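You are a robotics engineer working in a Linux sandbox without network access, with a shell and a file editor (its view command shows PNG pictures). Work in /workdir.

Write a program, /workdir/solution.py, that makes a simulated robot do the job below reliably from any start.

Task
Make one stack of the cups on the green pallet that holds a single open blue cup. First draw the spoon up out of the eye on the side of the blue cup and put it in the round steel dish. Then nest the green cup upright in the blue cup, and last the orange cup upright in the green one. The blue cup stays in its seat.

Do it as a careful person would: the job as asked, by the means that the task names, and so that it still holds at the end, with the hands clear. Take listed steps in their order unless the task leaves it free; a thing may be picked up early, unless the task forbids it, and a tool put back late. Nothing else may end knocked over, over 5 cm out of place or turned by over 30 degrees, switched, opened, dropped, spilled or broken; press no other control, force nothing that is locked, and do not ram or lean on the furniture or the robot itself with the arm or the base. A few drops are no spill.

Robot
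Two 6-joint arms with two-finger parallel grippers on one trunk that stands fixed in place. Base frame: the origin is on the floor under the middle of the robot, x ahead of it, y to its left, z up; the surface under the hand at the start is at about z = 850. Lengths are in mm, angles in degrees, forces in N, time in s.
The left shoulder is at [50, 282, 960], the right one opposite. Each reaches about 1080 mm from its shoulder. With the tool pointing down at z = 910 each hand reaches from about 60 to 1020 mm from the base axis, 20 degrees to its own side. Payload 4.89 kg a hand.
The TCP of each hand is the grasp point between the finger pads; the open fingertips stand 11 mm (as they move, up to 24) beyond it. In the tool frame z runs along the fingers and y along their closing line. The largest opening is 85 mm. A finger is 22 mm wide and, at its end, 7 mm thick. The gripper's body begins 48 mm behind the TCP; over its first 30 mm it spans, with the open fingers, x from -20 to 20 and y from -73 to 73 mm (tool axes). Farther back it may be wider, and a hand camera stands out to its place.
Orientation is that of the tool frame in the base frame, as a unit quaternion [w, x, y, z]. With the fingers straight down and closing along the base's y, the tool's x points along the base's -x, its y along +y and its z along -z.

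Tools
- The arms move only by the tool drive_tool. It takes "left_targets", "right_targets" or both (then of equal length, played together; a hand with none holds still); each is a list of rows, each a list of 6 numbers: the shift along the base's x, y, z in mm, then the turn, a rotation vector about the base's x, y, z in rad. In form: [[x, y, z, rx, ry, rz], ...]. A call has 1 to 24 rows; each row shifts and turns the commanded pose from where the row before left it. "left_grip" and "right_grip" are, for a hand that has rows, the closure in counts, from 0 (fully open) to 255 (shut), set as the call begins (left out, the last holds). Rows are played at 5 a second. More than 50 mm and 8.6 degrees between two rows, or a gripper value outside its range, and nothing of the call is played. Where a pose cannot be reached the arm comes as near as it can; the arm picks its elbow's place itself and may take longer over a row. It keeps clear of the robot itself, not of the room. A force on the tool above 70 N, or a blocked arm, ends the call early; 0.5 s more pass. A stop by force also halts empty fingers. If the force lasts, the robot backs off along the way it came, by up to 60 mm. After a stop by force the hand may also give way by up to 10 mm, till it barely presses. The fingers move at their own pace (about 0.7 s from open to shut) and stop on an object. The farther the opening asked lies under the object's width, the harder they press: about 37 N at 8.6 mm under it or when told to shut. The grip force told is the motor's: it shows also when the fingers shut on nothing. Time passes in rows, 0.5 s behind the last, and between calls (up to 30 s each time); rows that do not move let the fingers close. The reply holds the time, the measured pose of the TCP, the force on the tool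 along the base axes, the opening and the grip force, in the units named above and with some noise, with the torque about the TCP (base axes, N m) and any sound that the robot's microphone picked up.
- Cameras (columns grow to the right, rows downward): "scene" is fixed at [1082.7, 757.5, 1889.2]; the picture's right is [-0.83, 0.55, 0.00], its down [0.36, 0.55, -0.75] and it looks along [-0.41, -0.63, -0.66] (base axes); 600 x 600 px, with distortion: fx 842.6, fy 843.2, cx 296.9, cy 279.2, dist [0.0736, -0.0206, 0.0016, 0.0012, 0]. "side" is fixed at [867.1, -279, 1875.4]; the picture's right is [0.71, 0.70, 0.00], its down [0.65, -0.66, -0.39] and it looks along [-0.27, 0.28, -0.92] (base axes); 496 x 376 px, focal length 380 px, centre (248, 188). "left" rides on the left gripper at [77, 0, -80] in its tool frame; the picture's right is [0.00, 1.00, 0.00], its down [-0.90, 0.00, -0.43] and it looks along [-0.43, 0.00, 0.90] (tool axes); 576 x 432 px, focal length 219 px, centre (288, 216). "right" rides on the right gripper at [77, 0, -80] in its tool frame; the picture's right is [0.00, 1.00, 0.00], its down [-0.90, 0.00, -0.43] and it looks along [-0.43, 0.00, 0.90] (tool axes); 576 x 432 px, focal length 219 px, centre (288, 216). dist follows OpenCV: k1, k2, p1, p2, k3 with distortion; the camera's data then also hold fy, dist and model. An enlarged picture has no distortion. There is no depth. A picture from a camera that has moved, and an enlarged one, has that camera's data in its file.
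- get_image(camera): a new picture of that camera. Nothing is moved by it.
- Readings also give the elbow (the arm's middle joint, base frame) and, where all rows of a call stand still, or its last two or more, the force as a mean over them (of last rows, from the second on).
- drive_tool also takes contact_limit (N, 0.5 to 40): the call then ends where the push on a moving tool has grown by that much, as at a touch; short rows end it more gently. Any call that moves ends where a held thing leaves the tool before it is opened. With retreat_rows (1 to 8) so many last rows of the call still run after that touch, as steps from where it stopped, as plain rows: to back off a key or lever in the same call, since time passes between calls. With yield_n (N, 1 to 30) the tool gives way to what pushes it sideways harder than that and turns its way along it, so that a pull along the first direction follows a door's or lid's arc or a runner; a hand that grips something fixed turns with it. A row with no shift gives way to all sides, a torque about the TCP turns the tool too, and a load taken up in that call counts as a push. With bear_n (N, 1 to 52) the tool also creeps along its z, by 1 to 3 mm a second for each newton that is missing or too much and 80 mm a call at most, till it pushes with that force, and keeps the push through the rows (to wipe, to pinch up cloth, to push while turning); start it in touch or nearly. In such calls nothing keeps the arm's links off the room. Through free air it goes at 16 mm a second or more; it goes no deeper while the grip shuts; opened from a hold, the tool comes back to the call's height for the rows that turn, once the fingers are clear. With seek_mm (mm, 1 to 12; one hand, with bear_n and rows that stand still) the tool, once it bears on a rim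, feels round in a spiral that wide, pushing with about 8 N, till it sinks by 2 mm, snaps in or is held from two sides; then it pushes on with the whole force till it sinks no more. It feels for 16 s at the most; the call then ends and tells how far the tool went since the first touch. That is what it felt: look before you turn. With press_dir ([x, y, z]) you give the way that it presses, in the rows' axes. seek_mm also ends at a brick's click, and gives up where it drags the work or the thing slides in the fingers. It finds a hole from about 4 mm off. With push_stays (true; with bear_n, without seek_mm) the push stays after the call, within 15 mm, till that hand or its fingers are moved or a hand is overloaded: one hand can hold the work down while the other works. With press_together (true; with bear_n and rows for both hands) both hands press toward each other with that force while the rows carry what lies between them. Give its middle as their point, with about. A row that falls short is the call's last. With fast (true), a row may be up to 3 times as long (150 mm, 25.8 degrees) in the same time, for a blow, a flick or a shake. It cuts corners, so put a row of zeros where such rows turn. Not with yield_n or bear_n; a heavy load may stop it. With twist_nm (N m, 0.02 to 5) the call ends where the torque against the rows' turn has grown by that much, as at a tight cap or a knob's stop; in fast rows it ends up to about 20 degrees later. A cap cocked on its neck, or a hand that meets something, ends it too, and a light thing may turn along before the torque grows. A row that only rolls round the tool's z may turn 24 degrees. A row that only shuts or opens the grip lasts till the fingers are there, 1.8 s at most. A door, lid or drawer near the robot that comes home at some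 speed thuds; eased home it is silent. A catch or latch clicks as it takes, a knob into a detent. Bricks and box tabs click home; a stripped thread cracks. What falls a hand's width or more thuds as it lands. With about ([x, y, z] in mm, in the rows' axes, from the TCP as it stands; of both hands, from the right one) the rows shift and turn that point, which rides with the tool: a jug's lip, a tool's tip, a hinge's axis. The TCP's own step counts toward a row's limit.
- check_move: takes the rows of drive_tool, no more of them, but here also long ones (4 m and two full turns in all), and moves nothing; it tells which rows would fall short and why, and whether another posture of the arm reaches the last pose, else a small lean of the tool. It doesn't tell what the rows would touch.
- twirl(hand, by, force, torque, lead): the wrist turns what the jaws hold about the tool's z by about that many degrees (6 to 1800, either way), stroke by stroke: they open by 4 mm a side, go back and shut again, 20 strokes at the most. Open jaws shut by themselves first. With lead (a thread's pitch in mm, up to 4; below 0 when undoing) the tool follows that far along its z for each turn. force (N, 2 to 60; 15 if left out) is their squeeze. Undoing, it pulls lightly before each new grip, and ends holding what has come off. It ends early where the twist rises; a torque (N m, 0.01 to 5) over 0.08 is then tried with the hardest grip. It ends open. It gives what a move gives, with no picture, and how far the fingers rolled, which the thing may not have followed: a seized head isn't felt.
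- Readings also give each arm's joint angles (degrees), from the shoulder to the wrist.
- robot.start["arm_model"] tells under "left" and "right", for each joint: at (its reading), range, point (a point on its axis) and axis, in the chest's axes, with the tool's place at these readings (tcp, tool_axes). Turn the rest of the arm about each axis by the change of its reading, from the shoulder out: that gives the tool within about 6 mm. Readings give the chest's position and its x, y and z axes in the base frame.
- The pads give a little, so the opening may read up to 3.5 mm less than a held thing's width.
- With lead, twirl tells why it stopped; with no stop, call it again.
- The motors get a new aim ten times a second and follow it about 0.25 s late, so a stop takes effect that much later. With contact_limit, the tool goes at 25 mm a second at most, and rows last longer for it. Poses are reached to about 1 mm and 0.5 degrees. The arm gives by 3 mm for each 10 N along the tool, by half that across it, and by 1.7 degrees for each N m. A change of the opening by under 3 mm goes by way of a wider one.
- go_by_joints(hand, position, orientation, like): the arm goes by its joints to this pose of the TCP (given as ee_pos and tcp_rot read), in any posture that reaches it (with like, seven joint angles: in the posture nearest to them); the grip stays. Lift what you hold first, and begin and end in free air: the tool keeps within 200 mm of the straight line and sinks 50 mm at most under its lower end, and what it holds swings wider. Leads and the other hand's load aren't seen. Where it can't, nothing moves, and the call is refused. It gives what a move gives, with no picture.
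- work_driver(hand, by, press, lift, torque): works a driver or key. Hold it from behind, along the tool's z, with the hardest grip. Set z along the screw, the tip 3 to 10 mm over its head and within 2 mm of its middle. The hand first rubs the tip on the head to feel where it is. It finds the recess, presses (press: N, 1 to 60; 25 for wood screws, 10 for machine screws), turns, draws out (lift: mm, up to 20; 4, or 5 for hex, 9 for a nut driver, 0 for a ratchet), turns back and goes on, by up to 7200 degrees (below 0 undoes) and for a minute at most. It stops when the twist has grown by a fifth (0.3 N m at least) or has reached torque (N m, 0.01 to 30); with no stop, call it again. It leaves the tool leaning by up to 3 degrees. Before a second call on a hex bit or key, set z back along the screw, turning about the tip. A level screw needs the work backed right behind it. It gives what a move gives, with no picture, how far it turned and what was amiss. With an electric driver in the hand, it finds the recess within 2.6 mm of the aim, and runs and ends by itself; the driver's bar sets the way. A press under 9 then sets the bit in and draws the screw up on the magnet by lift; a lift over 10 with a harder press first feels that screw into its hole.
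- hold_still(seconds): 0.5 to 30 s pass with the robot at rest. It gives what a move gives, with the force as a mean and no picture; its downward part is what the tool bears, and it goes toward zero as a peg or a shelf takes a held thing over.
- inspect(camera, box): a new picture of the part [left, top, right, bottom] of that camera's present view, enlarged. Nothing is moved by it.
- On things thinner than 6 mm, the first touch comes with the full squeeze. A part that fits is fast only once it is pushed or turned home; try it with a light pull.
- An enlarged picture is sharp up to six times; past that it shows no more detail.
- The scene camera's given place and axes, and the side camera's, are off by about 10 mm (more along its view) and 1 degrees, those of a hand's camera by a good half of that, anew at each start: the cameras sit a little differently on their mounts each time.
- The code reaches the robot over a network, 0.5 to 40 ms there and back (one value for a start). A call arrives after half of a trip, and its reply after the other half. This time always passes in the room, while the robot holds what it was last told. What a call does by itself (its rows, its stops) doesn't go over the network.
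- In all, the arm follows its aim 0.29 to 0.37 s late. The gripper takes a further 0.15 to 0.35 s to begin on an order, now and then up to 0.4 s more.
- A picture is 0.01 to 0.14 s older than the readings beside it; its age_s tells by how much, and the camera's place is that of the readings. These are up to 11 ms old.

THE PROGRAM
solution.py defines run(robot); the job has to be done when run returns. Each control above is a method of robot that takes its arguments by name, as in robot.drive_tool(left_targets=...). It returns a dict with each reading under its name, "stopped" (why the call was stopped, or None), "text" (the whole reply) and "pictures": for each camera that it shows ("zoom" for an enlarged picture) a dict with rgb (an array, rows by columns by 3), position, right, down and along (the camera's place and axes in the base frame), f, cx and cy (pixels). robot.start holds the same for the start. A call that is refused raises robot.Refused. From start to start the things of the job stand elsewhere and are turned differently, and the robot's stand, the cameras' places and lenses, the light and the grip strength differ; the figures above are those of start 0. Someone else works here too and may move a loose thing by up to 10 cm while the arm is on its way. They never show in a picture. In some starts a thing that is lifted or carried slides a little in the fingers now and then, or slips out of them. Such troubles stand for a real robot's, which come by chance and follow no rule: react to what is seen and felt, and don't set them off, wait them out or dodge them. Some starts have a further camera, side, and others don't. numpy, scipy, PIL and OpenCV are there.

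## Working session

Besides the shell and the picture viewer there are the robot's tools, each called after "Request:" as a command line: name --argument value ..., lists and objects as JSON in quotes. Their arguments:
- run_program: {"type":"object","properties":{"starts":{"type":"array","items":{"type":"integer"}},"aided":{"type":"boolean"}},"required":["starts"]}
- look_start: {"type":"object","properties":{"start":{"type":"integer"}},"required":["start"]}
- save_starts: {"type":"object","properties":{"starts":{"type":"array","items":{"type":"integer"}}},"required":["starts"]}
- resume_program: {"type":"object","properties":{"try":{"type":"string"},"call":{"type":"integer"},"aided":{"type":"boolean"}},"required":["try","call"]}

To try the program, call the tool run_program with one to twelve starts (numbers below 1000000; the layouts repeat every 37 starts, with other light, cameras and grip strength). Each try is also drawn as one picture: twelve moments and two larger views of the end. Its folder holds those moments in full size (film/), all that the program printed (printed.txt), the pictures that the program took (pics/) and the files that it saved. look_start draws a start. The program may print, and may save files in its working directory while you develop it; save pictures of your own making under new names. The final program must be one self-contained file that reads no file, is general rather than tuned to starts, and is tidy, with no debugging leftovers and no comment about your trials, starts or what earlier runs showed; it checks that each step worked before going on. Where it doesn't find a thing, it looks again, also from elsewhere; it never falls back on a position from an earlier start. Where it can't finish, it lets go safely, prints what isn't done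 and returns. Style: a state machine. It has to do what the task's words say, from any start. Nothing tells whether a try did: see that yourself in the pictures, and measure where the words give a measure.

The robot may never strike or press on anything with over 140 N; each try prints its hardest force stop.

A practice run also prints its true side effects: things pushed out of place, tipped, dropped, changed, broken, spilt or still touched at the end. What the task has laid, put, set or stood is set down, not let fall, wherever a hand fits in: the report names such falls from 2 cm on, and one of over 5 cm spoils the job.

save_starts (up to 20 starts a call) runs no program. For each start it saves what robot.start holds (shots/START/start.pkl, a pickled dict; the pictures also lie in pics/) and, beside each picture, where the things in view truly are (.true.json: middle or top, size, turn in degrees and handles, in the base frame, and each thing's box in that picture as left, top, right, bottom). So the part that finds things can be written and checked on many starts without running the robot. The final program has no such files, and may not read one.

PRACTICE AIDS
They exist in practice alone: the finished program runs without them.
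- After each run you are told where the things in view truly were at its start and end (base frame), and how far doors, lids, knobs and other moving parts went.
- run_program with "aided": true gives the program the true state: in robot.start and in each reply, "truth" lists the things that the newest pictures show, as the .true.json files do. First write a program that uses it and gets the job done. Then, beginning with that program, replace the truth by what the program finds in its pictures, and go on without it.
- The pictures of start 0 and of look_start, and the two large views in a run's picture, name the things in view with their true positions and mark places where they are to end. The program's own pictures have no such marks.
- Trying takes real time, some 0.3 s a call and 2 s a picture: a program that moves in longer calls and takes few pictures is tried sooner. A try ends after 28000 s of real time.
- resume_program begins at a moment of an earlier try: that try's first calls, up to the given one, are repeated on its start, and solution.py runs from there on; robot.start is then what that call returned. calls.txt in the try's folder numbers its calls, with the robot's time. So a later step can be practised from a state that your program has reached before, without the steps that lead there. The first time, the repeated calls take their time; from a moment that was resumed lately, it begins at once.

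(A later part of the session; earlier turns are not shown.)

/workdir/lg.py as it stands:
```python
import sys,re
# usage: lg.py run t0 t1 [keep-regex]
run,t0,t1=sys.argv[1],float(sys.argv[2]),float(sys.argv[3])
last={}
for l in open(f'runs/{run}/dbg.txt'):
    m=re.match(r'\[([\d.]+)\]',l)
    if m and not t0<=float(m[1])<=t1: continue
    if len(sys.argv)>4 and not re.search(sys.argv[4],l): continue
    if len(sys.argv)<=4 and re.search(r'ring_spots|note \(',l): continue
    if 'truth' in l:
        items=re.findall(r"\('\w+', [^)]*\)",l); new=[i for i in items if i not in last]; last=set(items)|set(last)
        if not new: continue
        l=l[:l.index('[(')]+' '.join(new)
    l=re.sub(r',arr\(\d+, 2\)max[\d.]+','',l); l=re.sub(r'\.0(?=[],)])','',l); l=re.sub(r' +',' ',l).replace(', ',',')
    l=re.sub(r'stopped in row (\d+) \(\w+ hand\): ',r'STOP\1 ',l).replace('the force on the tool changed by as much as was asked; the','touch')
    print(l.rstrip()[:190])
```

```bash
cd /workdir && for s in 23 29 25 61; do echo == $s; t=$(grep 'STATE draw_spoon' runs/036_start$s/dbg.txt | head -1 | sed 's/^\[\([0-9]*\).*/\1/'); python lg.py 036_start$s $((t-2)) 300 'truth|plan|measure_hold|STATE|stopped| w (29|28|27|30|[4-9])\.' | grep -v -E 'check_stack|find_cup' | sed "s/('ste[^)]*)//" | cut -c1-150 | head -48; done; cut -c1-250 f3.txt f4.txt
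```

```text
== 23
[51.5] truth 12 ('cof',[894,119,942],-24,90)  ('cup',[465,46,898],-90,0) ('cup',[902,158,925],-100,0) ('cup',[542,423,898],-3,0)
[51.5] STATE draw_spoon
[63.7] plan 153 of 10 open 44 <<run_path>.HeldSpoon object at 0x7f7500
[71.8] go left [887,94,1071] n 14 err [0.4,2.4,-1.6] post [759,24,-100] w 30.5 23.9
[71.8] STATE lay_spoon
[76.3] go left [626,-99,982] n 16 err [0,-0.3,2.1] post [654,4,-98] w 30.5 24.0
[76.3] plan 19 of 15 open 45 45
[76.3] truth 14 ('cof',[606,-121,953],48,142) ('cup',[904,156,925],-93,0)
[81.2] go left [626,-99,889] n 21 err [-0.3,-0.8,1.2] post [631,3,-97] w 29.2 20.7 STOP21 touch
[87.3] truth 15 ('cof',[609,-134,867],55,174)
[100.9] STATE pinch_cup
[107.4] plan 40 of 100 open 26 (505.00,1,0.00)
[114.5] go left [433,75,942] n 1 err [0.2,0,0.2] post [411,8,-82] w 4.8 35.5
[116] go left [433,75,970] n 5 err [0.4,-0.1,-0.6] post [426,8,-82] w 4.8 35.8
[116] STATE nest_cup
[121.1] go left [855,179,1074] n 20 err [0.2,-0.1,-0.4] post [727,16,-80] w 4.8 36.1
[121.1] plan 26 of 15 open 20 (163.18,8)
[121.1] truth 25 ('cup',[901,158,1030],-73,8)
[121.1] measure_hold () -> 8.25
[123.5] go left [853,179,1082] n 3 err [-1,0.8,0.2] post [731,16,-82] w 4.8 36.1
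[123.5] plan 28 of 14 open 20 (163.18,8)
[123.5] truth 26 ('cup',[898,159,1039],-72,8)
[123.5] measure_hold () -> 0.38
[126.8] go left [865,175,1041] n 10 err [0.1,-1.8,0.1] post [759,9,-81] w 4.8 36.0
[129.3] go left [866,175,999] n 8 err [-0.3,1.4,-0] post [746,8,-81] w 4.8 36.0
[135.1] truth 27 ('cup',[905,157,949],-72,0) ('cup',[902,157,925],-93,0)
[143.1] STATE pinch_cup
[148.5] plan 50 of 96 open 26 (551.00,1,0.00)
[155.4] go left [495,416,941] n 1 err [0.1,0,0.2] post [346,9,-83] w 4.9 35.6
[156.9] go left [496,416,970] n 5 err [0,-0.3,-0.1] post [365,8,-83] w 4.9 35.9
[156.9] STATE nest_cup
[162] go left [854,180,1099] n 20 err [0.3,-0.4,0.2] post [739,16,-80] w 4.9 35.9
[162] plan 34 of 13 open 20 (163.19,8)
[162] truth 35 ('cup',[903,163,1062],-30,8)
[162] measure_hold () -> 1.77
[165.2] go left [865,177,1061] n 10 err [-0.5,-0.1,-0.2] post [764,9,-81] w 4.9 35.9
[167.6] go left [867,176,1022] n 8 err [-0.2,1,-0.1] post [752,8,-80] w 4.9 35.8
[173.1] truth 36 ('cup',[906,157,949],-72,0) ('cup',[903,157,925],-93,0) ('cup',[910,161,972],-29,1)
== 29
[55] truth 12 ('cof',[894,123,942],-24,90)  ('cup',[452,19,898],-6,0) ('cup',[902,162,925],-100,0) ('cup',[720,216,898],-127,0)
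[55] STATE draw_spoon
[60.8] plan 100 of 10 open 44 <<run_path>.HeldSpoon object at 0x7f542c
[66.6] go right [891,113,982] n 1 err [0.1,-0.2,0.5] post [751,41,-63] w 30.1 8.8
[70] go right [888,97,1070] n 14 err [-0.1,-0.2,-0.3] post [761,40,-64] w 30.1 8.5
[70] STATE lay_spoon
[75.1] go right [722,-167,982] n 15 err [-0.2,1,0.2] post [698,-11,-67] w 30.1 8.3
[75.1] plan 20 of 23 open 45 60
[75.1] truth 14 ('cof',[712,-195,954],72,153) ('cup',[907,162,925],-84,0)
[79.8] go right [722,-167,889] n 20 err [-0.2,-2.3,1] post [668,-11,-67] w 29.5 8.2
[80.8] go right [722,-167,889] n 2 err [0.3,-0.2,1.1] post [670,-11,-67] w 29.5 8.4 STOP2 touch
[86.6] truth 15 ('cof',[712,-202,867],77,174)
[129.2] STATE pinch_cup
[135.3] plan 45 of 95 open 26 (499.00,-1,0.00)
[143.4] go left [415,46,941] n 1 err [0,0,0.3] post [417,8,100] w 5.0 20.0
[144.8] go left [415,46,969] n 5 err [-0.7,-1.1,-0.2] post [432,8,100] w 5.0 20.6
[144.8] STATE nest_cup
[150.3] go left [857,185,1075] n 22 err [-0.8,1.2,0.1] post [727,16,100] w 5.0 20.7
[150.3] plan 26 of 15 open 20 (163.57,8)
[150.3] truth 30 ('cup',[906,177,1038],22,8)
[150.3] measure_hold () -> 1.43
[153.5] go left [868,182,1037] n 10 err [0.5,0.2,0.9] post [757,9,101] w 5.0 20.3
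[155.9] go left [869,181,998] n 8 err [0.6,0,-0.7] post [746,8,100] w 5.0 20.0
[161.8] truth 31 ('cup',[912,172,951],18,0) ('cup',[905,161,925],-85,0)
[168.6] STATE pinch_cup
[174.8] plan 52 of 90 open 26 (529.00,-1,0.00)
[182.8] go left [687,231,941] n 1 err [0.4,-0.2,-0.7] post [549,8,96] w 5.2 21.0
[184.2] go left [688,231,968] n 5 err [-0.3,0.3,-0.1] post [560,8,97] w 5.2 20.4
[184.2] STATE nest_cup
[187.9] go left [856,185,1099] n 11 err [-0.6,2,1.1] post [737,16,100] w 5.2 20.6
[187.9] plan 35 of 13 open 20 (163.53,8)
[187.9] truth 39 ('cup',[892,168,1064],-130,8)
[187.9] measure_hold () -> 0.98
[191.1] go left [866,182,1061] n 10 err [0.6,-1.7,-0.1] post [763,9,101] w 5.2 20.4
[193.5] go left [868,182,1023] n 8 err [-0.7,0.5,-0.5] post [754,8,102] w 5.2 20.7
[199.2] truth 40 ('cup',[912,173,950],18,0) ('cup',[905,162,925],-85,0) ('cup',[898,164,975],-133,0)
== 25
[50.7] truth 12 ('cof',[894,-59,942],-24,90)  ('cup',[480,-104,898],133,0) ('cup',[902,-20,925],-100,0) ('cup',[679,120,898],-59,0)
[50.7] STATE draw_spoon
[58.9] plan 42 of 15 open 44 <<run_path>.HeldSpoon object at 0x7ff71a
[63.3] go right [890,-69,982] n 1 err [-0.1,-0.2,0.4] post [721,20,-70] w 29.1 18.0
[66.7] go right [888,-85,1070] n 14 err [1.4,-0.4,1] post [743,20,-72] w 29.1 18.2
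[66.7] STATE lay_spoon
[71] go right [800,-161,982] n 15 err [-0.3,0,-0.7] post [707,4,-99] w 29.0 16.8
[71] plan 23 of 15 open 45 105
[71] truth 14 ('cof',[808,-191,952],105,151) ('cup',[901,-18,925],-99,0)
[75.7] go right [800,-161,889] n 20 err [-0.9,-0.1,1.1] post [684,4,-98] w 28.3 10.6
[82] truth 15 ('cof',[809,-196,867],105,174)
[93] STATE pinch_cup
[100] plan 66 of 99 open 26 (187.00,-1,30.00)
[108] go right [447,-118,944] n 1 err [0,0,0.1] post [341,8,89] w 6.8 38.5
[109.4] go right [447,-118,972] n 5 err [1.3,-0.7,0] post [357,8,89] w 6.8 39.0
[109.4] STATE nest_cup
[114.5] go right [856,-17,1079] n 20 err [0.7,0.2,-1.7] post [723,26,115] w 6.8 38.1
[114.5] plan 23 of 13 open 20 (-129.03,8)
[114.5] truth 25 ('cup',[895,-5,1035],118,10)
[114.5] measure_hold () -> 9.87
[117.2] go right [860,-19,1076] n 4 err [-1.3,-1.3,1.4] post [738,23,111] w 6.8 38.0
[117.2] plan 37 of 11 open 20 (-129.03,8)
[117.2] truth 26 ('cup',[897,-11,1035],120,7)
[117.2] measure_hold () -> 0.56
[120.3] go right [867,-11,1037] n 10 err [-0.9,1.8,1.2] post [758,18,112] w 6.8 38.3
[122.7] go right [868,-9,1000] n 8 err [-0.4,-0.8,0.7] post [752,17,112] w 6.8 38.0
[128.5] truth 27 ('cup',[900,-7,949],120,1) ('cup',[903,-22,925],-104,0)
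[136.2] STATE pinch_cup
[143.8] plan 63 of 54 open 26 (537.00,-1,30.00)
[152.5] go right [636,128,943] n 1 err [0,0,0] post [603,23,122] w 7.2 38.7
[153.9] go right [636,128,971] n 5 err [-0.3,0.3,0.5] post [610,23,123] w 7.2 38.3
[153.9] STATE nest_cup
[157.9] go right [857,-21,1103] n 14 err [1.3,-0.9,-0] post [732,26,115] w 7.2 38.7
[157.9] plan 29 of 11 open 20 (-129.32,8)
[157.9] truth 35 ('cup',[904,-29,1062],-63,8)
[157.9] measure_hold () -> 7.30
[160.2] go right [863,-21,1099] n 3 err [-0.7,1.6,-1] post [740,25,114] w 7.2 38.4
[160.2] plan 36 of 12 open 20 (-129.32,8)
[160.2] truth 36 ('cup',[907,-27,1057],-63,7)
[160.2] measure_hold () -> 0.33
[163.5] go right [869,-13,1061] n 10 err [-0.1,-0.3,0.9] post [759,20,114] w 7.2 38.4
[165.9] go right [871,-11,1024] n 8 err [0.2,-1.7,-0.1] post [752,19,114] w 6.7 38.6
[171.1] truth 37 ('cup',[903,-11,949],119,1) ('cup',[905,-27,925],-105,0) ('cup',[911,-26,972],-61,0)
== 61
[50.9] truth 12 ('cof',[894,-72,942],-24,90)  ('cup',[636,-132,898],-51,0) ('cup',[902,-33,925],-100,0) ('cup',[824,210,898],-162,0)
[50.9] STATE draw_spoon
[59.3] plan 41 of 15 open 44 <<run_path>.HeldSpoon object at 0x7f395f
[65.1] go right [891,-83,983] n 1 err [0,0,0.3] post [716,20,-72] w 29.1 15.1
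[68.5] go right [889,-99,1071] n 14 err [-0.4,-1.2,0.6] post [738,19,-73] w 29.1 15.2
[68.5] STATE lay_spoon
[73] go right [846,-278,982] n 16 err [-0.3,-0.2,-0.5] post [703,8,-108] w 29.1 15.8
[73] plan 24 of 14 open 45 105
[73] truth 14 ('cof',[853,-309,952],102,153) ('cup',[903,-32,925],-102,0)
[77.8] go right [846,-278,889] n 20 err [-0.3,0.8,1.1] post [680,9,-109] w 28.4 13.4
[83.7] truth 15 ('cof',[857,-311,867],104,174)
[94.8] STATE pinch_cup
[103.3] plan 63 of 100 open 26 (525.00,-1,30.00)
[110.4] go right [592,-118,943] n 1 err [-0.1,0,0.1] post [429,19,114] w 6.4 39.0
[111.8] go right [592,-118,971] n 5 err [-0.1,0.4,-0.3] post [440,19,114] w 6.4 39.2
[111.8] STATE nest_cup
[116.1] go right [858,-30,1079] n 15 err [0.1,0,0.4] post [719,26,114] w 6.4 39.2
[116.1] plan 17 of 13 open 20 (-129.89,8)
[116.1] truth 25 ('cup',[906,-34,1038],-45,9)
[116.1] measure_hold () -> 8.07
[118.3] go right [862,-31,1075] n 3 err [0.4,-0.2,-0.1] post [730,24,113] w 6.4 39.6
[118.3] plan 27 of 12 open 20 (-129.89,8)
[118.3] truth 26 ('cup',[910,-37,1034],-44,7)
[118.3] measure_hold () -> 0.45
[121.5] go right [869,-23,1037] n 10 err [-0.4,0.2,0.6] post [749,19,113] w 6.4 38.8
[124] go right [870,-22,1000] n 8 err [-0.6,0.6,0.2] post [743,18,113] w 6.4 38.7
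[129.3] truth 27 ('cup',[913,-33,950],-46,0) ('cup',[906,-35,925],-99,0)
[165.2] STATE pinch_cup
[171.5] plan 104 of 51 open 26 (503.00,-1,30.00)
[178.6] go left [799,234,942] n 1 err [0,0,0.1] post [608,21,118] w 6.9 38.6
[180] go left [799,234,970] n 5 err [0,-0.1,0.4] post [616,21,118] w 6.9 39.2
[180] STATE nest_cup
[184.2] go left [874,7,1103] n 13 err [-0.1,-0.9,0.6] post [754,34,134] w 6.9 38.6
[184.2] plan 64 of 6 open 20 (177.16,8)
[184.2] truth 40 ('cup',[892,-25,1062],172,8)
[184.2] measure_hold () -> 6.07
[186.6] go left [876,3,1101] n 3 err [-0,1.1,-0.9] post [759,33,133] w 6.9 39.0
[186.6] plan 68 of 6 open 20 (177.16,8)
[186.6] truth 41 ('cup',[893,-28,1058],172,7)
[186.6] measure_hold () -> 0.54
[189.8] go left [886,2,1061] n 10 err [0.1,-0.6,-0.4] post [777,26,133] w 6.9 39.2
[192.2] go left [888,2,1024] n 8 err [-0.3,0.5,2.1] post [773,25,132] w 6.9 40.1
[197.5] truth 42 ('cup',[912,-35,950],-45,0) ('cup',[905,-38,925],-97,0) ('cup',[898,-28,975],173,0)
ok 120 of 120 time 403 stretch pct [754. 780. 802.] {}
400 ok   [710, 59] [684, -300] [437, -151] [484, 150] {'drop'} {'raise_cup: the fingers did not close on the body': 1}
401 ok   [833, -30] [474, -214] [427, -4] [355, 181] {'drop'} {'pinch_cup: the fingers did not close on the wall': 1}
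402 ok   [726, 159] [489, -225] [653, -92] [389, 409] {'drop'} {"fetch_spoon: the hand has no room at the spoon's": 1}
405 ok   [882, -100] [753, -274] [469, -184] [656, 211] {'drop'} {'pinch_cup: the fingers did not close on the wall': 1}
406 ok   [678, -149] [654, -469] [537, -279] [505, -108] {'drop'} {'fetch_spoon: the fingers did not close on the sp': 1}
412 ok   [835, 15] [514, -445] [646, 58] [695, 239] {'drop'} {'pinch_cup: the fingers did not close on the wall': 1}
```

```bash
cd /workdir && ls && tail -5 f4.txt && grep -c . f4.txt && grep FAIL f4.txt | head -20; wc -l src/*.py
```

```text
aided.py
build.sh
cand.py
ed.py
errs.py
ex1.py
exp2.py
exp3.py
exp4.py
f1.txt
f2.txt
f3.txt
f4.txt
fake.py
fdbg.py
final_v1.py
geo.py
h_chk.py
h_dish.py
h_drop.py
h_drop2.py
h_fetch.py
h_resume.py
head.py
held.sh
lg.py
lib.py
mkresume.py
mont.py
p1.py
p2.py
pics
runs
sh2.py
sheet.py
shots
show.py
solution.py
src
src_v1
src_v2
start0
summ.py
surveys.pkl
t1.py
t10.py
t11.py
t12.py
t13.py
t14.py
t15.py
t16.py
t17.py
t2.py
t3.py
t4.py
t5.py
t6.py
t7.py
t8.py
t9.py
v
402 ok   [726, 159] [489, -225] [653, -92] [389, 409] {'drop'} {"fetch_spoon: the hand has no room at the spoon's": 1}
405 ok   [882, -100] [753, -274] [469, -184] [656, 211] {'drop'} {'pinch_cup: the fingers did not close on the wall': 1}
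406 ok   [678, -149] [654, -469] [537, -279] [505, -108] {'drop'} {'fetch_spoon: the fingers did not close on the sp': 1}
412 ok   [835, 15] [514, -445] [646, 58] [695, 239] {'drop'} {'pinch_cup: the fingers did not close on the wall': 1}
425 ok   [682, -111] [444, -342] [611, -276] [571, 118] {'drop'} {'raise_cup: the fingers did not close on the body': 1}
7
  192 src/a_base.py
   49 src/b_picture.py
  312 src/c_see.py
   45 src/collect1.py
  242 src/d_motion.py
  623 src/e_job.py
   80 src/z_dev.py
 1543 total
```

```bash
cd /workdir && cat src/e_job.py
```

```text
# ---------------------------------------------------------------- grips

class HeldCup:
    """A cup in the hand: its rim and axis in the tool frame, and the opening that lets it go."""

    headroom = 35.0

    def __init__(self, pose, rim, axis, release):
        self.rim, self.axis, self.release = (rim - pose[0]) @ pose[1], axis @ pose[1], release
        self.spheres = [(*(self.rim - depth * self.axis), radius) for depth, radius in ((25, 48), (50, 38), (70, 32))]

    def cup(self, pose):
        return pose[0] + pose[1] @ self.rim, pose[1] @ self.axis

    def pose(self, bottom, side, lean=0.0):
        """The tool pose that has the cup's bottom here, with the hand on this side and the cup leaning toward it."""
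        axis = skyward(side, 90 - lean)
        rotation = frame(axis, heading(side)) @ frame(self.axis, -WRIST_BEHIND_TCP * UP - self.rim).T
        return bottom + CUP_HEIGHT * axis - rotation @ self.rim, rotation

    def resting_poses(self, spot, side):
        """Tool poses, with costs, that stand the cup on a spot, or lay it there if it is held by its bottom end."""
        if self.axis[2] > 0.3:
            return [(self.pose(spot + (BOTTOM_RADIUS + 2) * UP, side, -79), 0)]
        return [(self.pose(spot, side, -lean), 5 * lean) for lean in (0, 6, 12)]


class HeldSpoon:
    """The spoon in the hand: points along it, and the tool pose that lays it at the origin."""

    headroom = 90.0
    release = 42.0

    def __init__(self, pose, points, laying):
        self.spheres = [(*((point - pose[0]) @ pose[1]), 12) for point in points]
        self.laying = laying

    def pose(self, floor, side):
        """The tool pose that lays the spoon's middle here, turned to this side."""
        return floor + turn(UP, side) @ self.laying[0], turn(UP, side) @ self.laying[1]

    def resting_poses(self, spot, side):
        return [(self.pose(spot, side), 0)]


def pinch_pose(rim, axis, azimuth, camera_side, slant):
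    """One finger inside the cup and one outside, both flat on its wall. Slanting them along the wall gains reach."""
    outward = frame(axis, heading(azimuth))[:, 0]
    along = camera_side * np.cross(axis, outward)
    down = -(axis * cos(WALL_TAPER) + outward * sin(WALL_TAPER))
    z = down * cos(slant) + along * sin(slant)
    tips = (PINCH_DEPTH - FINGER_WIDTH / 2 * sin(slant)) * down + PINCH_DEPTH / 2 * sin(slant) / cos(slant) * along
    return rim + 39.2 * outward + tips - FINGERTIP * z, frame(z, along)


def body_pose(rim, axis, depth, slant, roll):
    """The fingers across a fallen cup, slanting from its axis, with the camera on the side of its mouth."""
    above = turn(axis, roll) @ frame(axis, UP + (1e-3, 0, 0))[:, 0]
    z = -(axis * cos(slant) + above * sin(slant))
    return rim - depth * axis - 6 * z, frame(z, axis)


def bowl_pose(widest, azimuth, slant, lean=0.0):
    """The pads on the two edges of the spoon's bowl, with the hand slanting toward an azimuth and leaning across it."""
    rotation = turn(heading(azimuth), lean) @ frame(-skyward(azimuth, 90 - slant), heading(azimuth))
    return widest + rotation @ (3.0, 0.0, 14 - FINGERTIP), rotation


def fingertip_pose(point, azimuth, lean=0.0):
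    """The lowest part of the fingertips at a point, with the hand leaning toward this azimuth."""
    rotation = frame(-skyward(azimuth, 90 - lean), heading(azimuth))
    return point - rotation @ (FINGER_WIDTH / 2 * np.sign(lean), 0.0, FINGERTIP), rotation


# ---------------------------------------------------------------- the job

Plan = namedtuple("Plan", "cost arm poses opening choice")


class Job:
    """The state machine. Each state is the method of its name and returns the next state."""

    def __init__(self, robot):
        self.robot = robot
        self.arms = [Arm(robot, "left"), Arm(robot, "right")]
        self.arm = None
        self.held = None
        self.room = Room()
        self.places = {}
        self.doubted = []
        self.tried = []
        self.troubles = Counter()
        self.bare = np.zeros((0, 3))
        self.depth_range = None
        self.seat = None
        self.spoon = None
        self.spoon_last_at = None
        self.spoon_laid = False
        self.cup = None
        self.nested = 0

    def run(self):
        state = State.SURVEY
        for _ in range(MOST_STEPS):
            state = self.attempt(getattr(self, state.name.lower()))
            if state is State.DONE or max(self.troubles.values(), default=0) > MOST_REPEATS:
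                break
        self.attempt(self.unload)
        for arm in sorted(self.arms, key=lambda arm: arm is not self.arm):
            self.attempt(self.rest, arm)
        left = ["the spoon is not in the dish"] * (not self.spoon_laid)
        left += [f"the {colour} cup is not nested" for colour in STACK_ORDER[self.nested:]]
        print(f"Not done: {'; '.join(left)}." if left else "Done: the spoon is in the dish and the cups are stacked.")

    def attempt(self, step, *arguments):
        try:
            return step(*arguments)
        except (Trouble, self.robot.Refused) as trouble:
            print(f"{step.__name__}: {trouble}")
            self.troubles[str(trouble)] += 1
            return getattr(trouble, "then", State.RECOVER)

    def recover(self):
        self.unload()
        return State.SURVEY

    # ------------------------------------------------------------ shared steps

    @property
    def colour(self):
        """The colour of the cup whose turn it is."""
        return STACK_ORDER[self.nested]

    @property
    def top(self):
        """The middle of the stack's highest rim."""
        return self.places["blue"]

    def note(self, name, point):
        """Remember where the top of a thing is."""
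        self.places[name] = point
        height = point[2] - self.room.table + 28 * (name == "blue" and not self.spoon_laid)
        self.room.put(name, point, DISH_RADIUS + 2 if name == "dish" else EYE_REACH, height)

    def confirm(self, name, condition, complaint):
        """Require that a thing is seen as it should be. If it is not, later surveys prefer other places for it."""
        if not condition:
            self.doubted.append((name, self.places[name]))
            raise Trouble(complaint)

    def rest(self, arm):
        place = np.multiply(REST_PLACE, (1, arm.side, 1))
        if arm.name not in self.room.things:
            require(self.room.travel(arm, [(place, TOOL_DOWN)], WIDE_OPEN), f"the {arm.name} arm cannot get clear")
            self.room.put(arm.name, place, 100, 800)

    def use(self, arm, calibrate=True):
        """Work with this arm from now on, while the other one rests."""
        for other in self.arms:
            if other is not arm:
                self.rest(other)
        self.arm = arm
        self.room.remove(arm.name)
        if calibrate and not arm.calibrated:
            self.calibrate()

    def look(self, target, toward, distance, radius, roll=None):
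        require(self.room.face(self.arm, target, toward, distance, roll), "there is no free place to look from")
        return self.arm.close_up(target, radius)

    def calibrate(self):
        """Find how the hand's camera sits on its mount, from five views of the stack's rim."""
        inward, rim, sightings = bearing(self.arm.base - self.top), self.top, []
        for azimuth, elevation, distance, roll in CALIBRATION_VIEWS:
            picture = self.look(rim, skyward(inward + azimuth, elevation), distance, 85, roll)
            share, seen, _, pixels = find_mouth(picture, rim, 40, np.arange(-24, 25, 6), hinges=LEVEL_AXES)
            if share > 0.7:
                rim = seen
                sightings.append((picture, pixels))
        self.confirm("blue", len(sightings) >= 4, "the rim of the stack is not seen from enough sides")
        mount, rim, error = fit_mount(sightings, rim)
        require(error < 0.25, "the views of the stack do not agree")
        self.arm.mount, self.arm.calibrated = mount, True
        if self.seat is None:
            self.seat = rim
            self.room.table = rim[2] - CUP_HEIGHT - SEAT_HEIGHT
            self.note("blue", rim)

    def plan(self, arm, poses, opening, ignore, cost, choice):
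        """A way to do a step. It costs more with the other arm, or where a grasp has been tried before."""
        cost += self.room.cost(arm, poses, opening, ignore) + 100 * (arm is not self.arm)
        if self.held is None:
            cost += 200 * sum(length(poses[1][0] - position) < 15 and turn_size(poses[1][1], rotation) < 12
                              for position, rotation in self.tried)
        return Plan(cost, arm, poses, opening, choice)

    def begin(self, plans, complaint, then=State.RECOVER):
        """Go to the first pose of the cheapest plan that the arm can carry out, and return that plan."""
        for plan in sorted((plan for plan in plans if np.isfinite(plan.cost)), key=lambda plan: plan.cost)[:30]:
            self.use(plan.arm)
            opening, load = (None, self.held.spheres) if self.held else (plan.opening, ())
            if self.room.travel(plan.arm, plan.poses, opening, load):
                self.tried += [] if self.held else [plan.poses[1]]
                return plan
        raise Trouble(complaint, then)

    def check_load(self):
        require(self.held is None or self.arm.gripping, "the load has slipped out of the fingers")

    def feel_toward(self, pose, force):
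        """Move slowly until the pose is reached or something is touched. Returns the distance that is left."""
        if self.arm.move(pose, 5, contact_limit=force) and self.arm.distance_to(pose) > 1.5:
            self.arm.move(pose, 5, contact_limit=force)
        self.check_load()
        return self.arm.distance_to(pose)

    def close_on(self, what, arrived, opening, widths, then):
        """Close the fingers if they have arrived. Back off unless they stop between these widths."""
        before = self.arm.opening
        if arrived:
            self.arm.grip(opening)
        if not self.arm.gripping or not widths[0] < self.arm.opening < widths[1]:
            self.let_go(before, 55)
            raise Trouble(f"the fingers did not close on {what}", then)

    def close_on_bowl(self, arrived):
        self.close_on("the spoon's bowl", arrived, BOWL_WIDTH - 4, (BOWL_WIDTH - 2.5, BOWL_WIDTH + 3), State.FIND_SPOON)

    def lift(self, held):
        """Lift what the fingers have gripped, and ease it away from what stands beside it."""
        self.held = held
        position, rotation = self.arm.pose
        sideways = np.vstack([np.zeros(3), 15 * heading(np.arange(0, 360, 30))])
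        spheres = self.arm.spheres(position + sideways + 15 * UP, rotation[None], self.arm.opening, held.spheres)
        room = np.minimum(self.room.clearance(spheres, ["table"]), 10) - 0.1 * length(sideways)
        self.arm.shift(sideways[room.argmax()] + 28 * UP, 7, rest=0)
        self.check_load()

    def let_go(self, opening, distance):
        self.held = None
        self.arm.grip(opening)
        self.arm.move(backed_off(self.arm.pose, distance), 10)

    def unload(self):
        """Set down what the hand may still hold, on a free place or else right below, and open the fingers."""
        if self.held and self.arm.gripping:
            self.attempt(self.set_down)
        if isinstance(self.held, HeldSpoon):
            self.spoon_last_at = self.arm.pose[0]
        if self.held:
            if self.arm.gripping:
                self.arm.shift((self.room.table + 25 - self.arm.pose[0][2]) * UP, 5, contact_limit=4)
            self.let_go(self.held.release, 50)

    def set_down(self):
        """Put the load on a free part of the table, to be taken again in another way or by the other arm."""
        arm, held, near = self.arm, self.held, self.depth_range[0]
        spots = self.bare[(self.bare[:, 0] > near + 30) & (self.bare[:, 0] < self.top[0] - 60)]
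        spots = at_height(spots, self.room.table)
        gaps = self.room.clearance(np.column_stack([spots, np.full(len(spots), EYE_REACH)])[:, None], ["table"])
        costs = (3 * np.maximum(90 - gaps, 0) + 0.3 * length(flat(spots - arm.pose[0])) + 0.4 * np.abs(spots[:, 1])
                 + np.maximum(near + 120 - spots[:, 0], 0))
        best = [index for index in np.argsort(costs) if gaps[index] > 20][:20]
        plans = []
        for index, side in product(best, range(0, 360, 15)):
            for pose, cost in held.resting_poses(spots[index], side):
                cost += costs[index] + 0.3 * turn_size(pose[1], arm.pose[1])
                poses = [raised(pose, held.headroom), pose, backed_off(pose, 70)]
                plans.append(self.plan(arm, poses, held.release, [], cost, spots[index]))
        _, _, (_, pose, _), _, spot = self.begin(plans, "there is no free place to set the load down")
        self.feel_toward(raised(pose, -12), 3)
        self.let_go(held.release, 70)
        if isinstance(held, HeldSpoon):
            self.spoon_last_at = spot
            return State.FIND_SPOON
        rim, axis = held.cup(pose)
        self.note(self.colour, at_height(rim - 40 * axis, self.room.table + CUP_HEIGHT))
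        return State.FIND_CUP

    # ------------------------------------------------------------ looking over the table

    def survey(self):
        wanted = {"blue", "dish", *STACK_ORDER[self.nested:]}
        pictures = []
        for sweep in SWEEPS:
            for arm in sorted(self.arms, key=lambda arm: arm is not self.arm):
                self.use(arm, calibrate=False)
                for eye, target in np.multiply(sweep, (1, arm.side, 1)):
                    rotation = frame(target - eye, -UP) @ frame(line_of_sight(), np.eye(3)[0]).T
                    if self.room.travel(arm, [(eye - rotation @ CAMERA_PLACE, rotation)], WIDE_OPEN):
                        pictures.append(arm.picture())
            self.map_room(pictures)
            if wanted <= set(self.places):
                break
        require("blue" in self.places, "no open blue cup is seen on a pallet")
        return State.CHECK_STACK if self.spoon_laid else State.FIND_SPOON

    def map_room(self, close):
        table = self.room.table
        pictures = close + [Picture(self.robot.get_image(camera=name)["pictures"][name])
                            for name in ("scene", "side") if name in self.robot.start["pictures"]]
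        close = close or pictures
        for name in ("blue",) * (self.seat is None) + ("dish",) + STACK_ORDER[self.nested:]:
            self.places.pop(name, None)
            self.room.remove(name)
            if name == "dish":
                spots = ring_spots(pictures, at_height(WORK_MIDDLE, table + DISH_HEIGHT), 640, DISH_RADIUS - 1.5)
            else:
                spots = cup_tops(pictures, close, name, table)
            doubts = [sum(name == thing and length(flat(spot - at)) < 80 for thing, at in self.doubted)
                      for spot in spots]
            if spots:
                self.note(name, spots[np.argmin(doubts)])
< truncated lines 314-370 >
...elf.confirm("dish", score > 0.45, "the dish is not where it was")
        self.note("dish", centre)

    def draw_spoon(self):
        """Take the standing spoon by the edges of its bowl and draw it out along its handle."""
        widest, azimuth = self.spoon
        self.measure_dish(self.look(self.places["dish"], UP, 280, 190))
        along = skyward(azimuth, 90 - HANDLE_SLOPE)
        plans = []
        for arm, slant, lean in product(self.arms, (35, 25, 45, 15), (0, 10, -10, 20, -20, 28, -28)):
            grasp = bowl_pose(widest, azimuth, slant, lean)
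            laying = bowl_pose(34 * heading(0) + 18 * UP, 180 + lean, -28)
            held = HeldSpoon(grasp, [widest - reach * along for reach in (25, 50, 80)], laying)
            poses = [backed_off(grasp, 45), grasp] + [(grasp[0] + rise * along, grasp[1]) for rise in (90, 130)]
            cost = 2.5 * abs(slant - 35) + 2.5 * abs(lean) + self.dish_cost(arm, held)
            plans.append(self.plan(arm, poses, 44, ["blue"], cost, held))
        _, arm, (_, grasp, drawn, _), _, held = self.begin(plans, "no arm can take hold of the spoon")
        self.close_on_bowl(self.feel_toward(grasp, 5) < 4)
        if not arm.move(drawn, 7) and arm.gripping:
            self.feel_toward(grasp, 3)
            self.let_go(held.release, 45)
            raise Trouble("the spoon did not come up out of the eye", State.FIND_SPOON)
        self.held = held
        self.check_load()
        return State.LAY_SPOON

    def dish_cost(self, arm, held):
        """Roughly how hard it is for an arm to bring the spoon, held in this way, to the dish."""
        return min(arm.strain(*held.pose(self.places["dish"] + 60 * UP, np.arange(0, 360, 15))).min(), 300)

    def fetch_spoon(self):
        """Pick the spoon up by the edges of its bowl, from the table or from where it hangs out of the dish."""
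        middle, azimuth = self.spoon
        bowl, ignore, plans = middle - SPOON_MIDDLE * heading(azimuth), [], []
        if length(flat(bowl - self.places["dish"])) < 55:
            bowl, ignore = bowl + DISH_FLOOR * UP, ["dish"]
        points = bowl - np.outer((81, 53, 23), heading(azimuth)) + 8 * UP
        for arm, back, aside in product(self.arms, (0, 180), (0, 9, -9, 18, -18)):
            grasp = fingertip_pose(bowl, azimuth + back + aside)
            held = HeldSpoon(grasp, points, fingertip_pose(-SPOON_MIDDLE * heading(0) + 2 * UP, back + aside))
            plan = self.plan(arm, [raised(grasp, 55), grasp], 40, ignore, 6 * abs(aside), held)
            if plan.cost < 350:
                plans.append(plan._replace(cost=plan.cost + self.dish_cost(arm, held)))
        _, arm, (_, grasp), _, held = self.begin(plans, "the hand has no room at the spoon's bowl", State.DRAG_SPOON)
        down = self.feel_toward(raised(grasp, -6), 4) < 9 + 8 * bool(ignore)
        arm.shift(2 * UP, 5)
        self.close_on_bowl(down)
        self.lift(held)
        return State.LAY_SPOON

    def drag_spoon(self):
        """Press the shut fingers on the lying spoon's handle and slide it to where there is more room."""
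        middle, azimuth = self.spoon
        plans = []
        for shift in 70 * heading(azimuth + np.array([0, 25, -25, 180, 155, -155])):
            bowl = middle - SPOON_MIDDLE * heading(azimuth) + shift
            crowding = max(90 - self.room.clearance(np.append(bowl, 0)[None], ["table"]), 0)
            cost = 4 * crowding + length(flat(bowl - WORK_MIDDLE))
            for arm, side, lean in product(self.arms, range(0, 360, 30), (0, 25)):
                press = fingertip_pose(middle - 25 * heading(azimuth), side, lean)
                poses = [backed_off(press, 55), press, (press[0] + shift, press[1])]
                plans.append(self.plan(arm, poses, 0, [], cost, shift))
        _, arm, (_, press, _), _, shift = self.begin(plans, "no arm can reach the spoon where it lies")
        if self.feel_toward(backed_off(press, -6), 4) < 16:
            arm.shift(shift, 5, bear_n=6, press_dir=[0, 0, -1])
        arm.move(backed_off(arm.pose, 55), 10)
        return State.FIND_SPOON

    def lay_spoon(self):
        arm, blocked = self.arm, []
        for _ in range(6):
            dish, plans = self.places["dish"], []
            for side in range(0, 360, 15):
                pose = self.held.pose(dish + (DISH_FLOOR - DISH_HEIGHT) * UP, side)
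                cost = 0.3 * turn_size(pose[1], arm.pose[1]) + sum(300 * max(cos(side - at), 0) for at in blocked)
                poses = [raised(pose, self.held.headroom), pose, backed_off(pose, 60)]
                plans.append(self.plan(arm, poses, 45, ["dish"], cost, side))
            _, _, (above, pose, _), _, side = self.begin(plans, "the hand has no room at the dish", State.SET_DOWN)
            if length(find_dish(arm.close_up(dish, 190), dish)[1] - dish) > 8:
                clear_view = above[0] + 50 * UP - 130 * unit(flat(above[1][:, 0])), above[1]
                self.room.travel(arm, [clear_view], load=self.held.spheres)
                self.measure_dish(arm.close_up(dish, 190))
            elif self.feel_toward(raised(pose, -3), 5) < 22:
                self.spoon_last_at = dish
                self.let_go(self.held.release, 60)
                require(self.spoon_in_dish(), "the spoon is not seen in the dish")
                return State.CHECK_STACK
            else:
                blocked.append(side)
                arm.move(above, 10)
        raise Trouble("the spoon cannot be lowered into the dish")

    # ------------------------------------------------------------ the cups

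    def check_stack(self):
        """Count the nested cups by the height of the stack's rim. A cup that sticks askew is taken again."""
        self.use(min(self.arms, key=lambda arm: (not arm.calibrated, arm is not self.arm)))
        inward = bearing(self.arm.base - self.top)
        for toward in (skyward(inward, 68), skyward(inward + 70, 60), skyward(inward - 70, 60)):
            picture = self.look(self.top + 12 * UP, toward, 210, 100)
            guess = at_height(self.top, self.seat[2])
            share, rim, axis, _ = find_mouth(picture, guess, 50, range(-6, 100, 6), hinges=LEVEL_AXES)
            if share > 0.7:
                break
        require(share > 0.7, "the top of the stack is not seen")
        count = int(np.clip(round((rim[2] - self.seat[2]) / NEST_PITCH), 0, len(STACK_ORDER)))
        seated = abs(rim[2] - self.seat[2] - count * NEST_PITCH) < 6 and angle_between(axis, UP) < 6
        if not seated or count > self.nested + 1:
            require(rim[2] > self.top[2] + PINCH_DEPTH and self.nested < len(STACK_ORDER), "the stack stands askew")
            self.cup = rim, axis
            return State.PINCH_CUP
        self.nested = count
        self.note("blue", at_height(rim, self.seat[2] + count * NEST_PITCH))
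        for colour in STACK_ORDER[:count]:
            self.room.remove(colour)
        return State.DONE if count == len(STACK_ORDER) else State.FIND_CUP

    def find_cup(self):
        """Measure the next cup's place and axis by its colour, from two sides."""
        colour, table = self.colour, self.room.table
        require(colour in self.places, f"the {colour} cup is not seen")
        place = self.places[colour]
        self.use(min(self.arms, key=lambda arm: self.carry_cost(arm, place) - 40 * (arm is self.arm)))
        middle = at_height(place, table + 38)
        inward = bearing(self.arm.base - middle)
        spread = np.interp(length(flat(self.arm.base - middle)), (400, 750), (100, 45))
        pictures, misses = [], 0
        for toward in skyward(inward + spread * np.array([1, -1, 1.6, -1.6, 0, 2.2, -2.2]), 45):
            new = all(angle_between(toward, picture.position - middle) > 40 for picture in pictures)
            if new and self.room.face(self.arm, middle + 15 * UP, toward, 280, within=17):
                spots = [spot for spot in cup_spots([self.arm.picture()], colour, table, 0.06)
                         if length(spot - middle) < 170]
                misses += not spots
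                if spots:
                    middle = spots[0]
                    pictures.append(self.arm.close_up(middle + 10 * UP, 105))
            if len(pictures) == 2 or misses == 3:
                break
        self.confirm(colour, len(pictures) == 2, f"the {colour} cup is not seen from two sides")
        self.cup = cup_pose(pictures, colour, middle, table)
        self.confirm(colour, self.cup is not None, f"what is seen does not have the shape of the {colour} cup")
        rim, axis = self.cup
        if angle_between(axis, UP) < 30:
            self.note(colour, rim)
            return State.PINCH_CUP
        self.note(colour, at_height(rim - 40 * axis, rim[2] + max(RIM_RADIUS, -CUP_HEIGHT * axis[2])))
        return State.RAISE_CUP

    def carry_cost(self, arm, rim):
        """Roughly how hard it is for an arm to take a cup from here to the stack."""
        take = arm.strain(*raised(pinch_pose(rim, UP, bearing(arm.base - rim), 1, 0), 50))
        return min(take, 2000) + min(self.ways_to_pinch(arm))[0] + length(arm.base - rim) / 20

    def ways_to_pinch(self, arm):
        """Yields how hard nesting would be, the wrist's roll there, and the camera's side and slant of the pinch."""
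        for camera_side, slant in product((1, -1), PINCH_SLANTS):
            held = HeldCup(pinch_pose(self.top, UP, 0, camera_side, slant), self.top, UP, 20)
            path = self.nest_path(held, bearing(arm.base - self.top), 0)
            cost = min(arm.strain(*stacked(path)).max(), 1000) + slant / 2
            yield cost, arm.posture(*path[0])[3], (camera_side, slant)

    def pinch_cup(self):
        """Take the standing cup by its wall, away from its eye."""
        arm, colour = self.arm, self.colour
        rim, axis = self.cup
        moved = f"the {colour} cup is not as it was seen"
        picture = self.look(rim, axis, 200, 90)
        share, rim, _, _ = find_mouth(picture, rim, 25, (-5, 0, 5), axis)
        require(share > 0.6, moved, State.FIND_CUP)
        azimuths = np.arange(0, 360, 2.0)
        eye = azimuths[eye_fit(picture, rim, azimuths).argmax()]
        plans = []
        for azimuth, (cost, roll, way) in product(eye + np.arange(55, 306, 10), self.ways_to_pinch(arm)):
            pinch = pinch_pose(rim, axis, azimuth, *way)
            cost += abs(arm.posture(*pinch)[3] - roll) / 4
            plans.append(self.plan(arm, [backed_off(pinch, 70), pinch], 26, [colour], cost, (azimuth, *way)))
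        plan = self.begin(plans, f"the hand cannot pinch the {colour} cup")
        for distance in (42, 0):
            share, seen, _, _ = find_mouth(arm.close_up(rim, 75), rim, 15, (-4, 0, 4), axis)
            if share < 0.45 or length(seen - rim) > 5:
                arm.move(backed_off(arm.pose, 30), 15)
                raise Trouble(moved, State.FIND_CUP)
            pinch = pinch_pose(seen, axis, *plan.choice)
            short = self.feel_toward(backed_off(pinch, distance), 4)
        self.close_on(f"the wall of the {colour} cup", short < 8, 0, (2, 12), State.FIND_CUP)
        self.room.remove(colour)
        self.lift(HeldCup(pinch, seen, axis, 20))
        return State.NEST_CUP

    def raise_cup(self):
        """Take the fallen cup round its body: from above if it lies, aslant over its bottom if it is upside down."""
        colour, (rim, axis) = self.colour, self.cup
        if angle_between(axis, UP) < 135:
            grips = [(depth, slant, roll, (depth - 58) + 3 * (slant - 67) + abs(roll))
                     for depth, slant, roll in product((58, 68), (67, 75), (0, 15, -15, 30, -30))]
        else:
            grips = [(68, 130, roll, 0) for roll in range(0, 360, 20)]
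        plans = []
        for arm, (depth, slant, roll, cost) in product(self.arms, grips):
            grasp = body_pose(rim, axis, depth, slant, roll)
            plans.append(self.plan(arm, [backed_off(grasp, 70), grasp], WIDE_OPEN, [colour], cost, None))
        _, arm, (_, grasp), _, _ = self.begin(plans, f"no arm can take hold of the fallen {colour} cup")
        middle = rim - BAND_MIDDLE * axis
        overlap = Silhouette(arm.close_up(middle, 85), colour, middle).overlap(rim, axis)
        require(overlap > 0.3, f"the {colour} cup is not as it was seen", State.FIND_CUP)
        self.close_on(f"the body of the {colour} cup", self.feel_toward(grasp, 4) < 10, 52, (56, 76), State.FIND_CUP)
        self.room.remove(colour)
        self.lift(HeldCup(arm.pose, rim, axis, WIDE_OPEN))
        return State.SET_DOWN

    def nest_path(self, held, side, lean):
        """Tool poses that take a held cup from over the stack down to where the fingers near the stack's rim."""
        fingers = (held.rim - FINGERTIP * UP) @ held.axis + FINGER_WIDTH / 2 * abs(held.axis[0])
        deepest = CUP_HEIGHT - max(NEST_PITCH - 1, fingers + 2)
        return [held.pose(self.top - depth * UP, side, lean * np.clip((32 - depth) / 44, 0, 1))
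                for depth in np.linspace(-14 - 28 * sin(lean), deepest, 18)]

    def nest_cup(self):
        arm = self.arm
        inward = bearing(arm.base - self.top)
        for _ in range(6):
            plans = [self.plan(arm, self.nest_path(self.held, inward + aside, lean), self.held.release, ["blue"],
                               abs(aside) / 4 + lean, (inward + aside, lean))
                     for aside, lean in product((0, 25, -25, 50, -50, 80, -80), (0, 8, 16))]
            plan = self.begin(plans, "the hand cannot bring the cup into the stack", State.SET_DOWN)
            if self.measure_hold() > 5:
                continue
            poses = self.nest_path(self.held, *plan.choice)
            if arm.follow(poses[:10], contact_limit=4, rest=0):
                arm.follow(poses[10:], contact_limit=4)
            self.check_load()
            if arm.distance_to(poses[-1]) < 17:
                self.let_go(self.held.release, 45)
                self.room.put("blue", self.top, EYE_REACH, self.top[2] + NEST_PITCH - self.room.table)
                return State.CHECK_STACK
            arm.follow([pose for pose in poses[:0:-1] if pose[0][2] > arm.pose[0][2]] + poses[:1])
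        raise Trouble("the cup does not go down into the stack", State.SET_DOWN)

    def measure_hold(self):
        """See how the cup sits in the fingers. Returns how far its rim or bottom has shifted."""
        rim, axis = self.held.cup(self.arm.pose)
        picture = self.arm.close_up(rim, 70)
        closing = self.arm.pose[1][:, 1]
        fits = [find_mouth(picture, rim, 16, (-15, -10, -5, 0, 5), turn(closing, tilt) @ axis, closing)
                for tilt in (0, 10, -10)]
        share, seen, seen_axis, _ = max(fits, key=lambda fit: fit[0])
        if share < 0.45:
            return 0.0
        self.held = HeldCup(self.arm.pose, seen, seen_axis, self.held.release)
        return max(length(seen - rim), length(seen - rim - CUP_HEIGHT * (seen_axis - axis)))


def run(robot):
    Job(robot).run()
```

```bash
cd /workdir && sed -n 305,375p src/e_job.py; cat f4.txt; pgrep -af fake.py
```

```text
            self.room.remove(name)
            if name == "dish":
                spots = ring_spots(pictures, at_height(WORK_MIDDLE, table + DISH_HEIGHT), 640, DISH_RADIUS - 1.5)
            else:
                spots = cup_tops(pictures, close, name, table)
            doubts = [sum(name == thing and length(flat(spot - at)) < 80 for thing, at in self.doubted)
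                      for spot in spots]
            if spots:
                self.note(name, spots[np.argmin(doubts)])
        pallets = pallet_cells(pictures, table)
        self.room.put("pallets", pallets, 15, PALLET_HEIGHT)
        if self.seat is None and "blue" in self.places:
            far = max([self.top[0] + 150] + [cell[0] for cell in pallets if length(cell - self.top) < 260])
            self.depth_range = min(point[0] for point in self.places.values()), far
            self.room.put("rail", (far + 20 + FAR, 0, 0), FAR, 110)
            self.room.put("machines", (far + 90 + FAR, 0, 0), FAR, 600)
        self.bare = bare_cells(close, table)

    # ------------------------------------------------------------ the spoon

    def find_spoon(self):
        require("dish" in self.places, "the steel dish is not seen")
        between = (self.top + self.places["dish"]) / 2
        self.use(min(self.arms, key=lambda arm: length(arm.base - between) - 120 * arm.calibrated))
        if self.spoon_last_at is not None and self.spoon_in_dish():
            return State.CHECK_STACK
        if self.spoon_in_eye():
            return State.DRAW_SPOON
        centre = at_height(self.top if self.spoon_last_at is None else self.spoon_last_at, self.room.table + 4)
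        for shift in sorted(product((0, -220, 220, -440), (0, -220, 220), (0,)), key=length):
            place = centre + shift
            if place[0] < self.depth_range[1] and self.room.face(self.arm, place, UP, 360):
                score, middle, _ = find_lying_spoon(self.arm.picture(), place, 170)
                if score > 0.35 and middle[0] < self.depth_range[1] and self.room.face(self.arm, middle, UP, 230):
                    score, middle, azimuth = find_lying_spoon(self.arm.close_up(middle, 85), middle, 25)
                    if score > 0.55:
                        self.spoon_last_at = middle
                        self.spoon = at_height(middle, self.room.table), azimuth
                        return State.FETCH_SPOON
        raise Trouble("the spoon is not seen")

    def spoon_in_eye(self):
        picture = self.look(self.top, UP, 200, 85)
        share, rim, _, _ = find_mouth(picture, self.top, 40, (-4, 0, 4))
        require(share > 0.6, "the rim of the blue cup is not seen")
        self.note("blue", at_height(rim, self.top[2]))
        azimuths = np.arange(0, 360, 1.5)
        places = self.top + BOWL_FROM_AXIS * heading(azimuths) + BOWL_ABOVE_RIM * UP
        best = np.argmax(eye_fit(picture, self.top, azimuths) + bowl_fit(picture, places, azimuths, 0.8))
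        azimuth = azimuths[best]
        picture = self.look(places[best], skyward(azimuth, 35), 170, 50)
        shifts = np.mgrid[-7:7:0.4, -6:9:0.4].reshape(2, -1).T
        places = places[best] + shifts @ np.array([heading(azimuth + 90), UP])
        scores = bowl_fit(picture, places, azimuth, 0.5)
        self.spoon = places[scores.argmax()], azimuth
        return scores.max() > 0.35

    def spoon_in_dish(self):
        self.measure_dish(self.look(self.places["dish"], UP, 280, 190))
        floor = self.places["dish"] + (DISH_FLOOR + 4 - DISH_HEIGHT) * UP
        self.spoon_laid = find_lying_spoon(self.arm.close_up(floor, 130), floor, 52)[0] > 0.4
        return self.spoon_laid

    def measure_dish(self, picture):
        score, centre = find_dish(picture, self.places["dish"])
        self.confirm("dish", score > 0.45, "the dish is not where it was")
        self.note("dish", centre)

    def draw_spoon(self):
        """Take the standing spoon by the edges of its bowl and draw it out along its handle."""
        widest, azimuth = self.spoon
400 ok   [710, 59] [684, -300] [437, -151] [484, 150] {'drop'} {'raise_cup: the fingers did not close on the body': 1}
401 ok   [833, -30] [474, -214] [427, -4] [355, 181] {'drop'} {'pinch_cup: the fingers did not close on the wall': 1}
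402 ok   [726, 159] [489, -225] [653, -92] [389, 409] {'drop'} {"fetch_spoon: the hand has no room at the spoon's": 1}
405 ok   [882, -100] [753, -274] [469, -184] [656, 211] {'drop'} {'pinch_cup: the fingers did not close on the wall': 1}
406 ok   [678, -149] [654, -469] [537, -279] [505, -108] {'drop'} {'fetch_spoon: the fingers did not close on the sp': 1}
412 ok   [835, 15] [514, -445] [646, 58] [695, 239] {'drop'} {'pinch_cup: the fingers did not close on the wall': 1}
425 ok   [682, -111] [444, -342] [611, -276] [571, 118] {'drop'} {'raise_cup: the fingers did not close on the body': 1}
427 ok   [797, 196] [700, -59] [474, 72] [540, 476] {'drop'} {'pinch_cup: the fingers did not close on the wall': 1}
10104 sh -c python fake.py cand.py 200 320 '(660,880)' > f3.txt 2>&1; python fake.py cand.py 400 520 '(660,910)' 0.5 > f4.txt 2>&1
```

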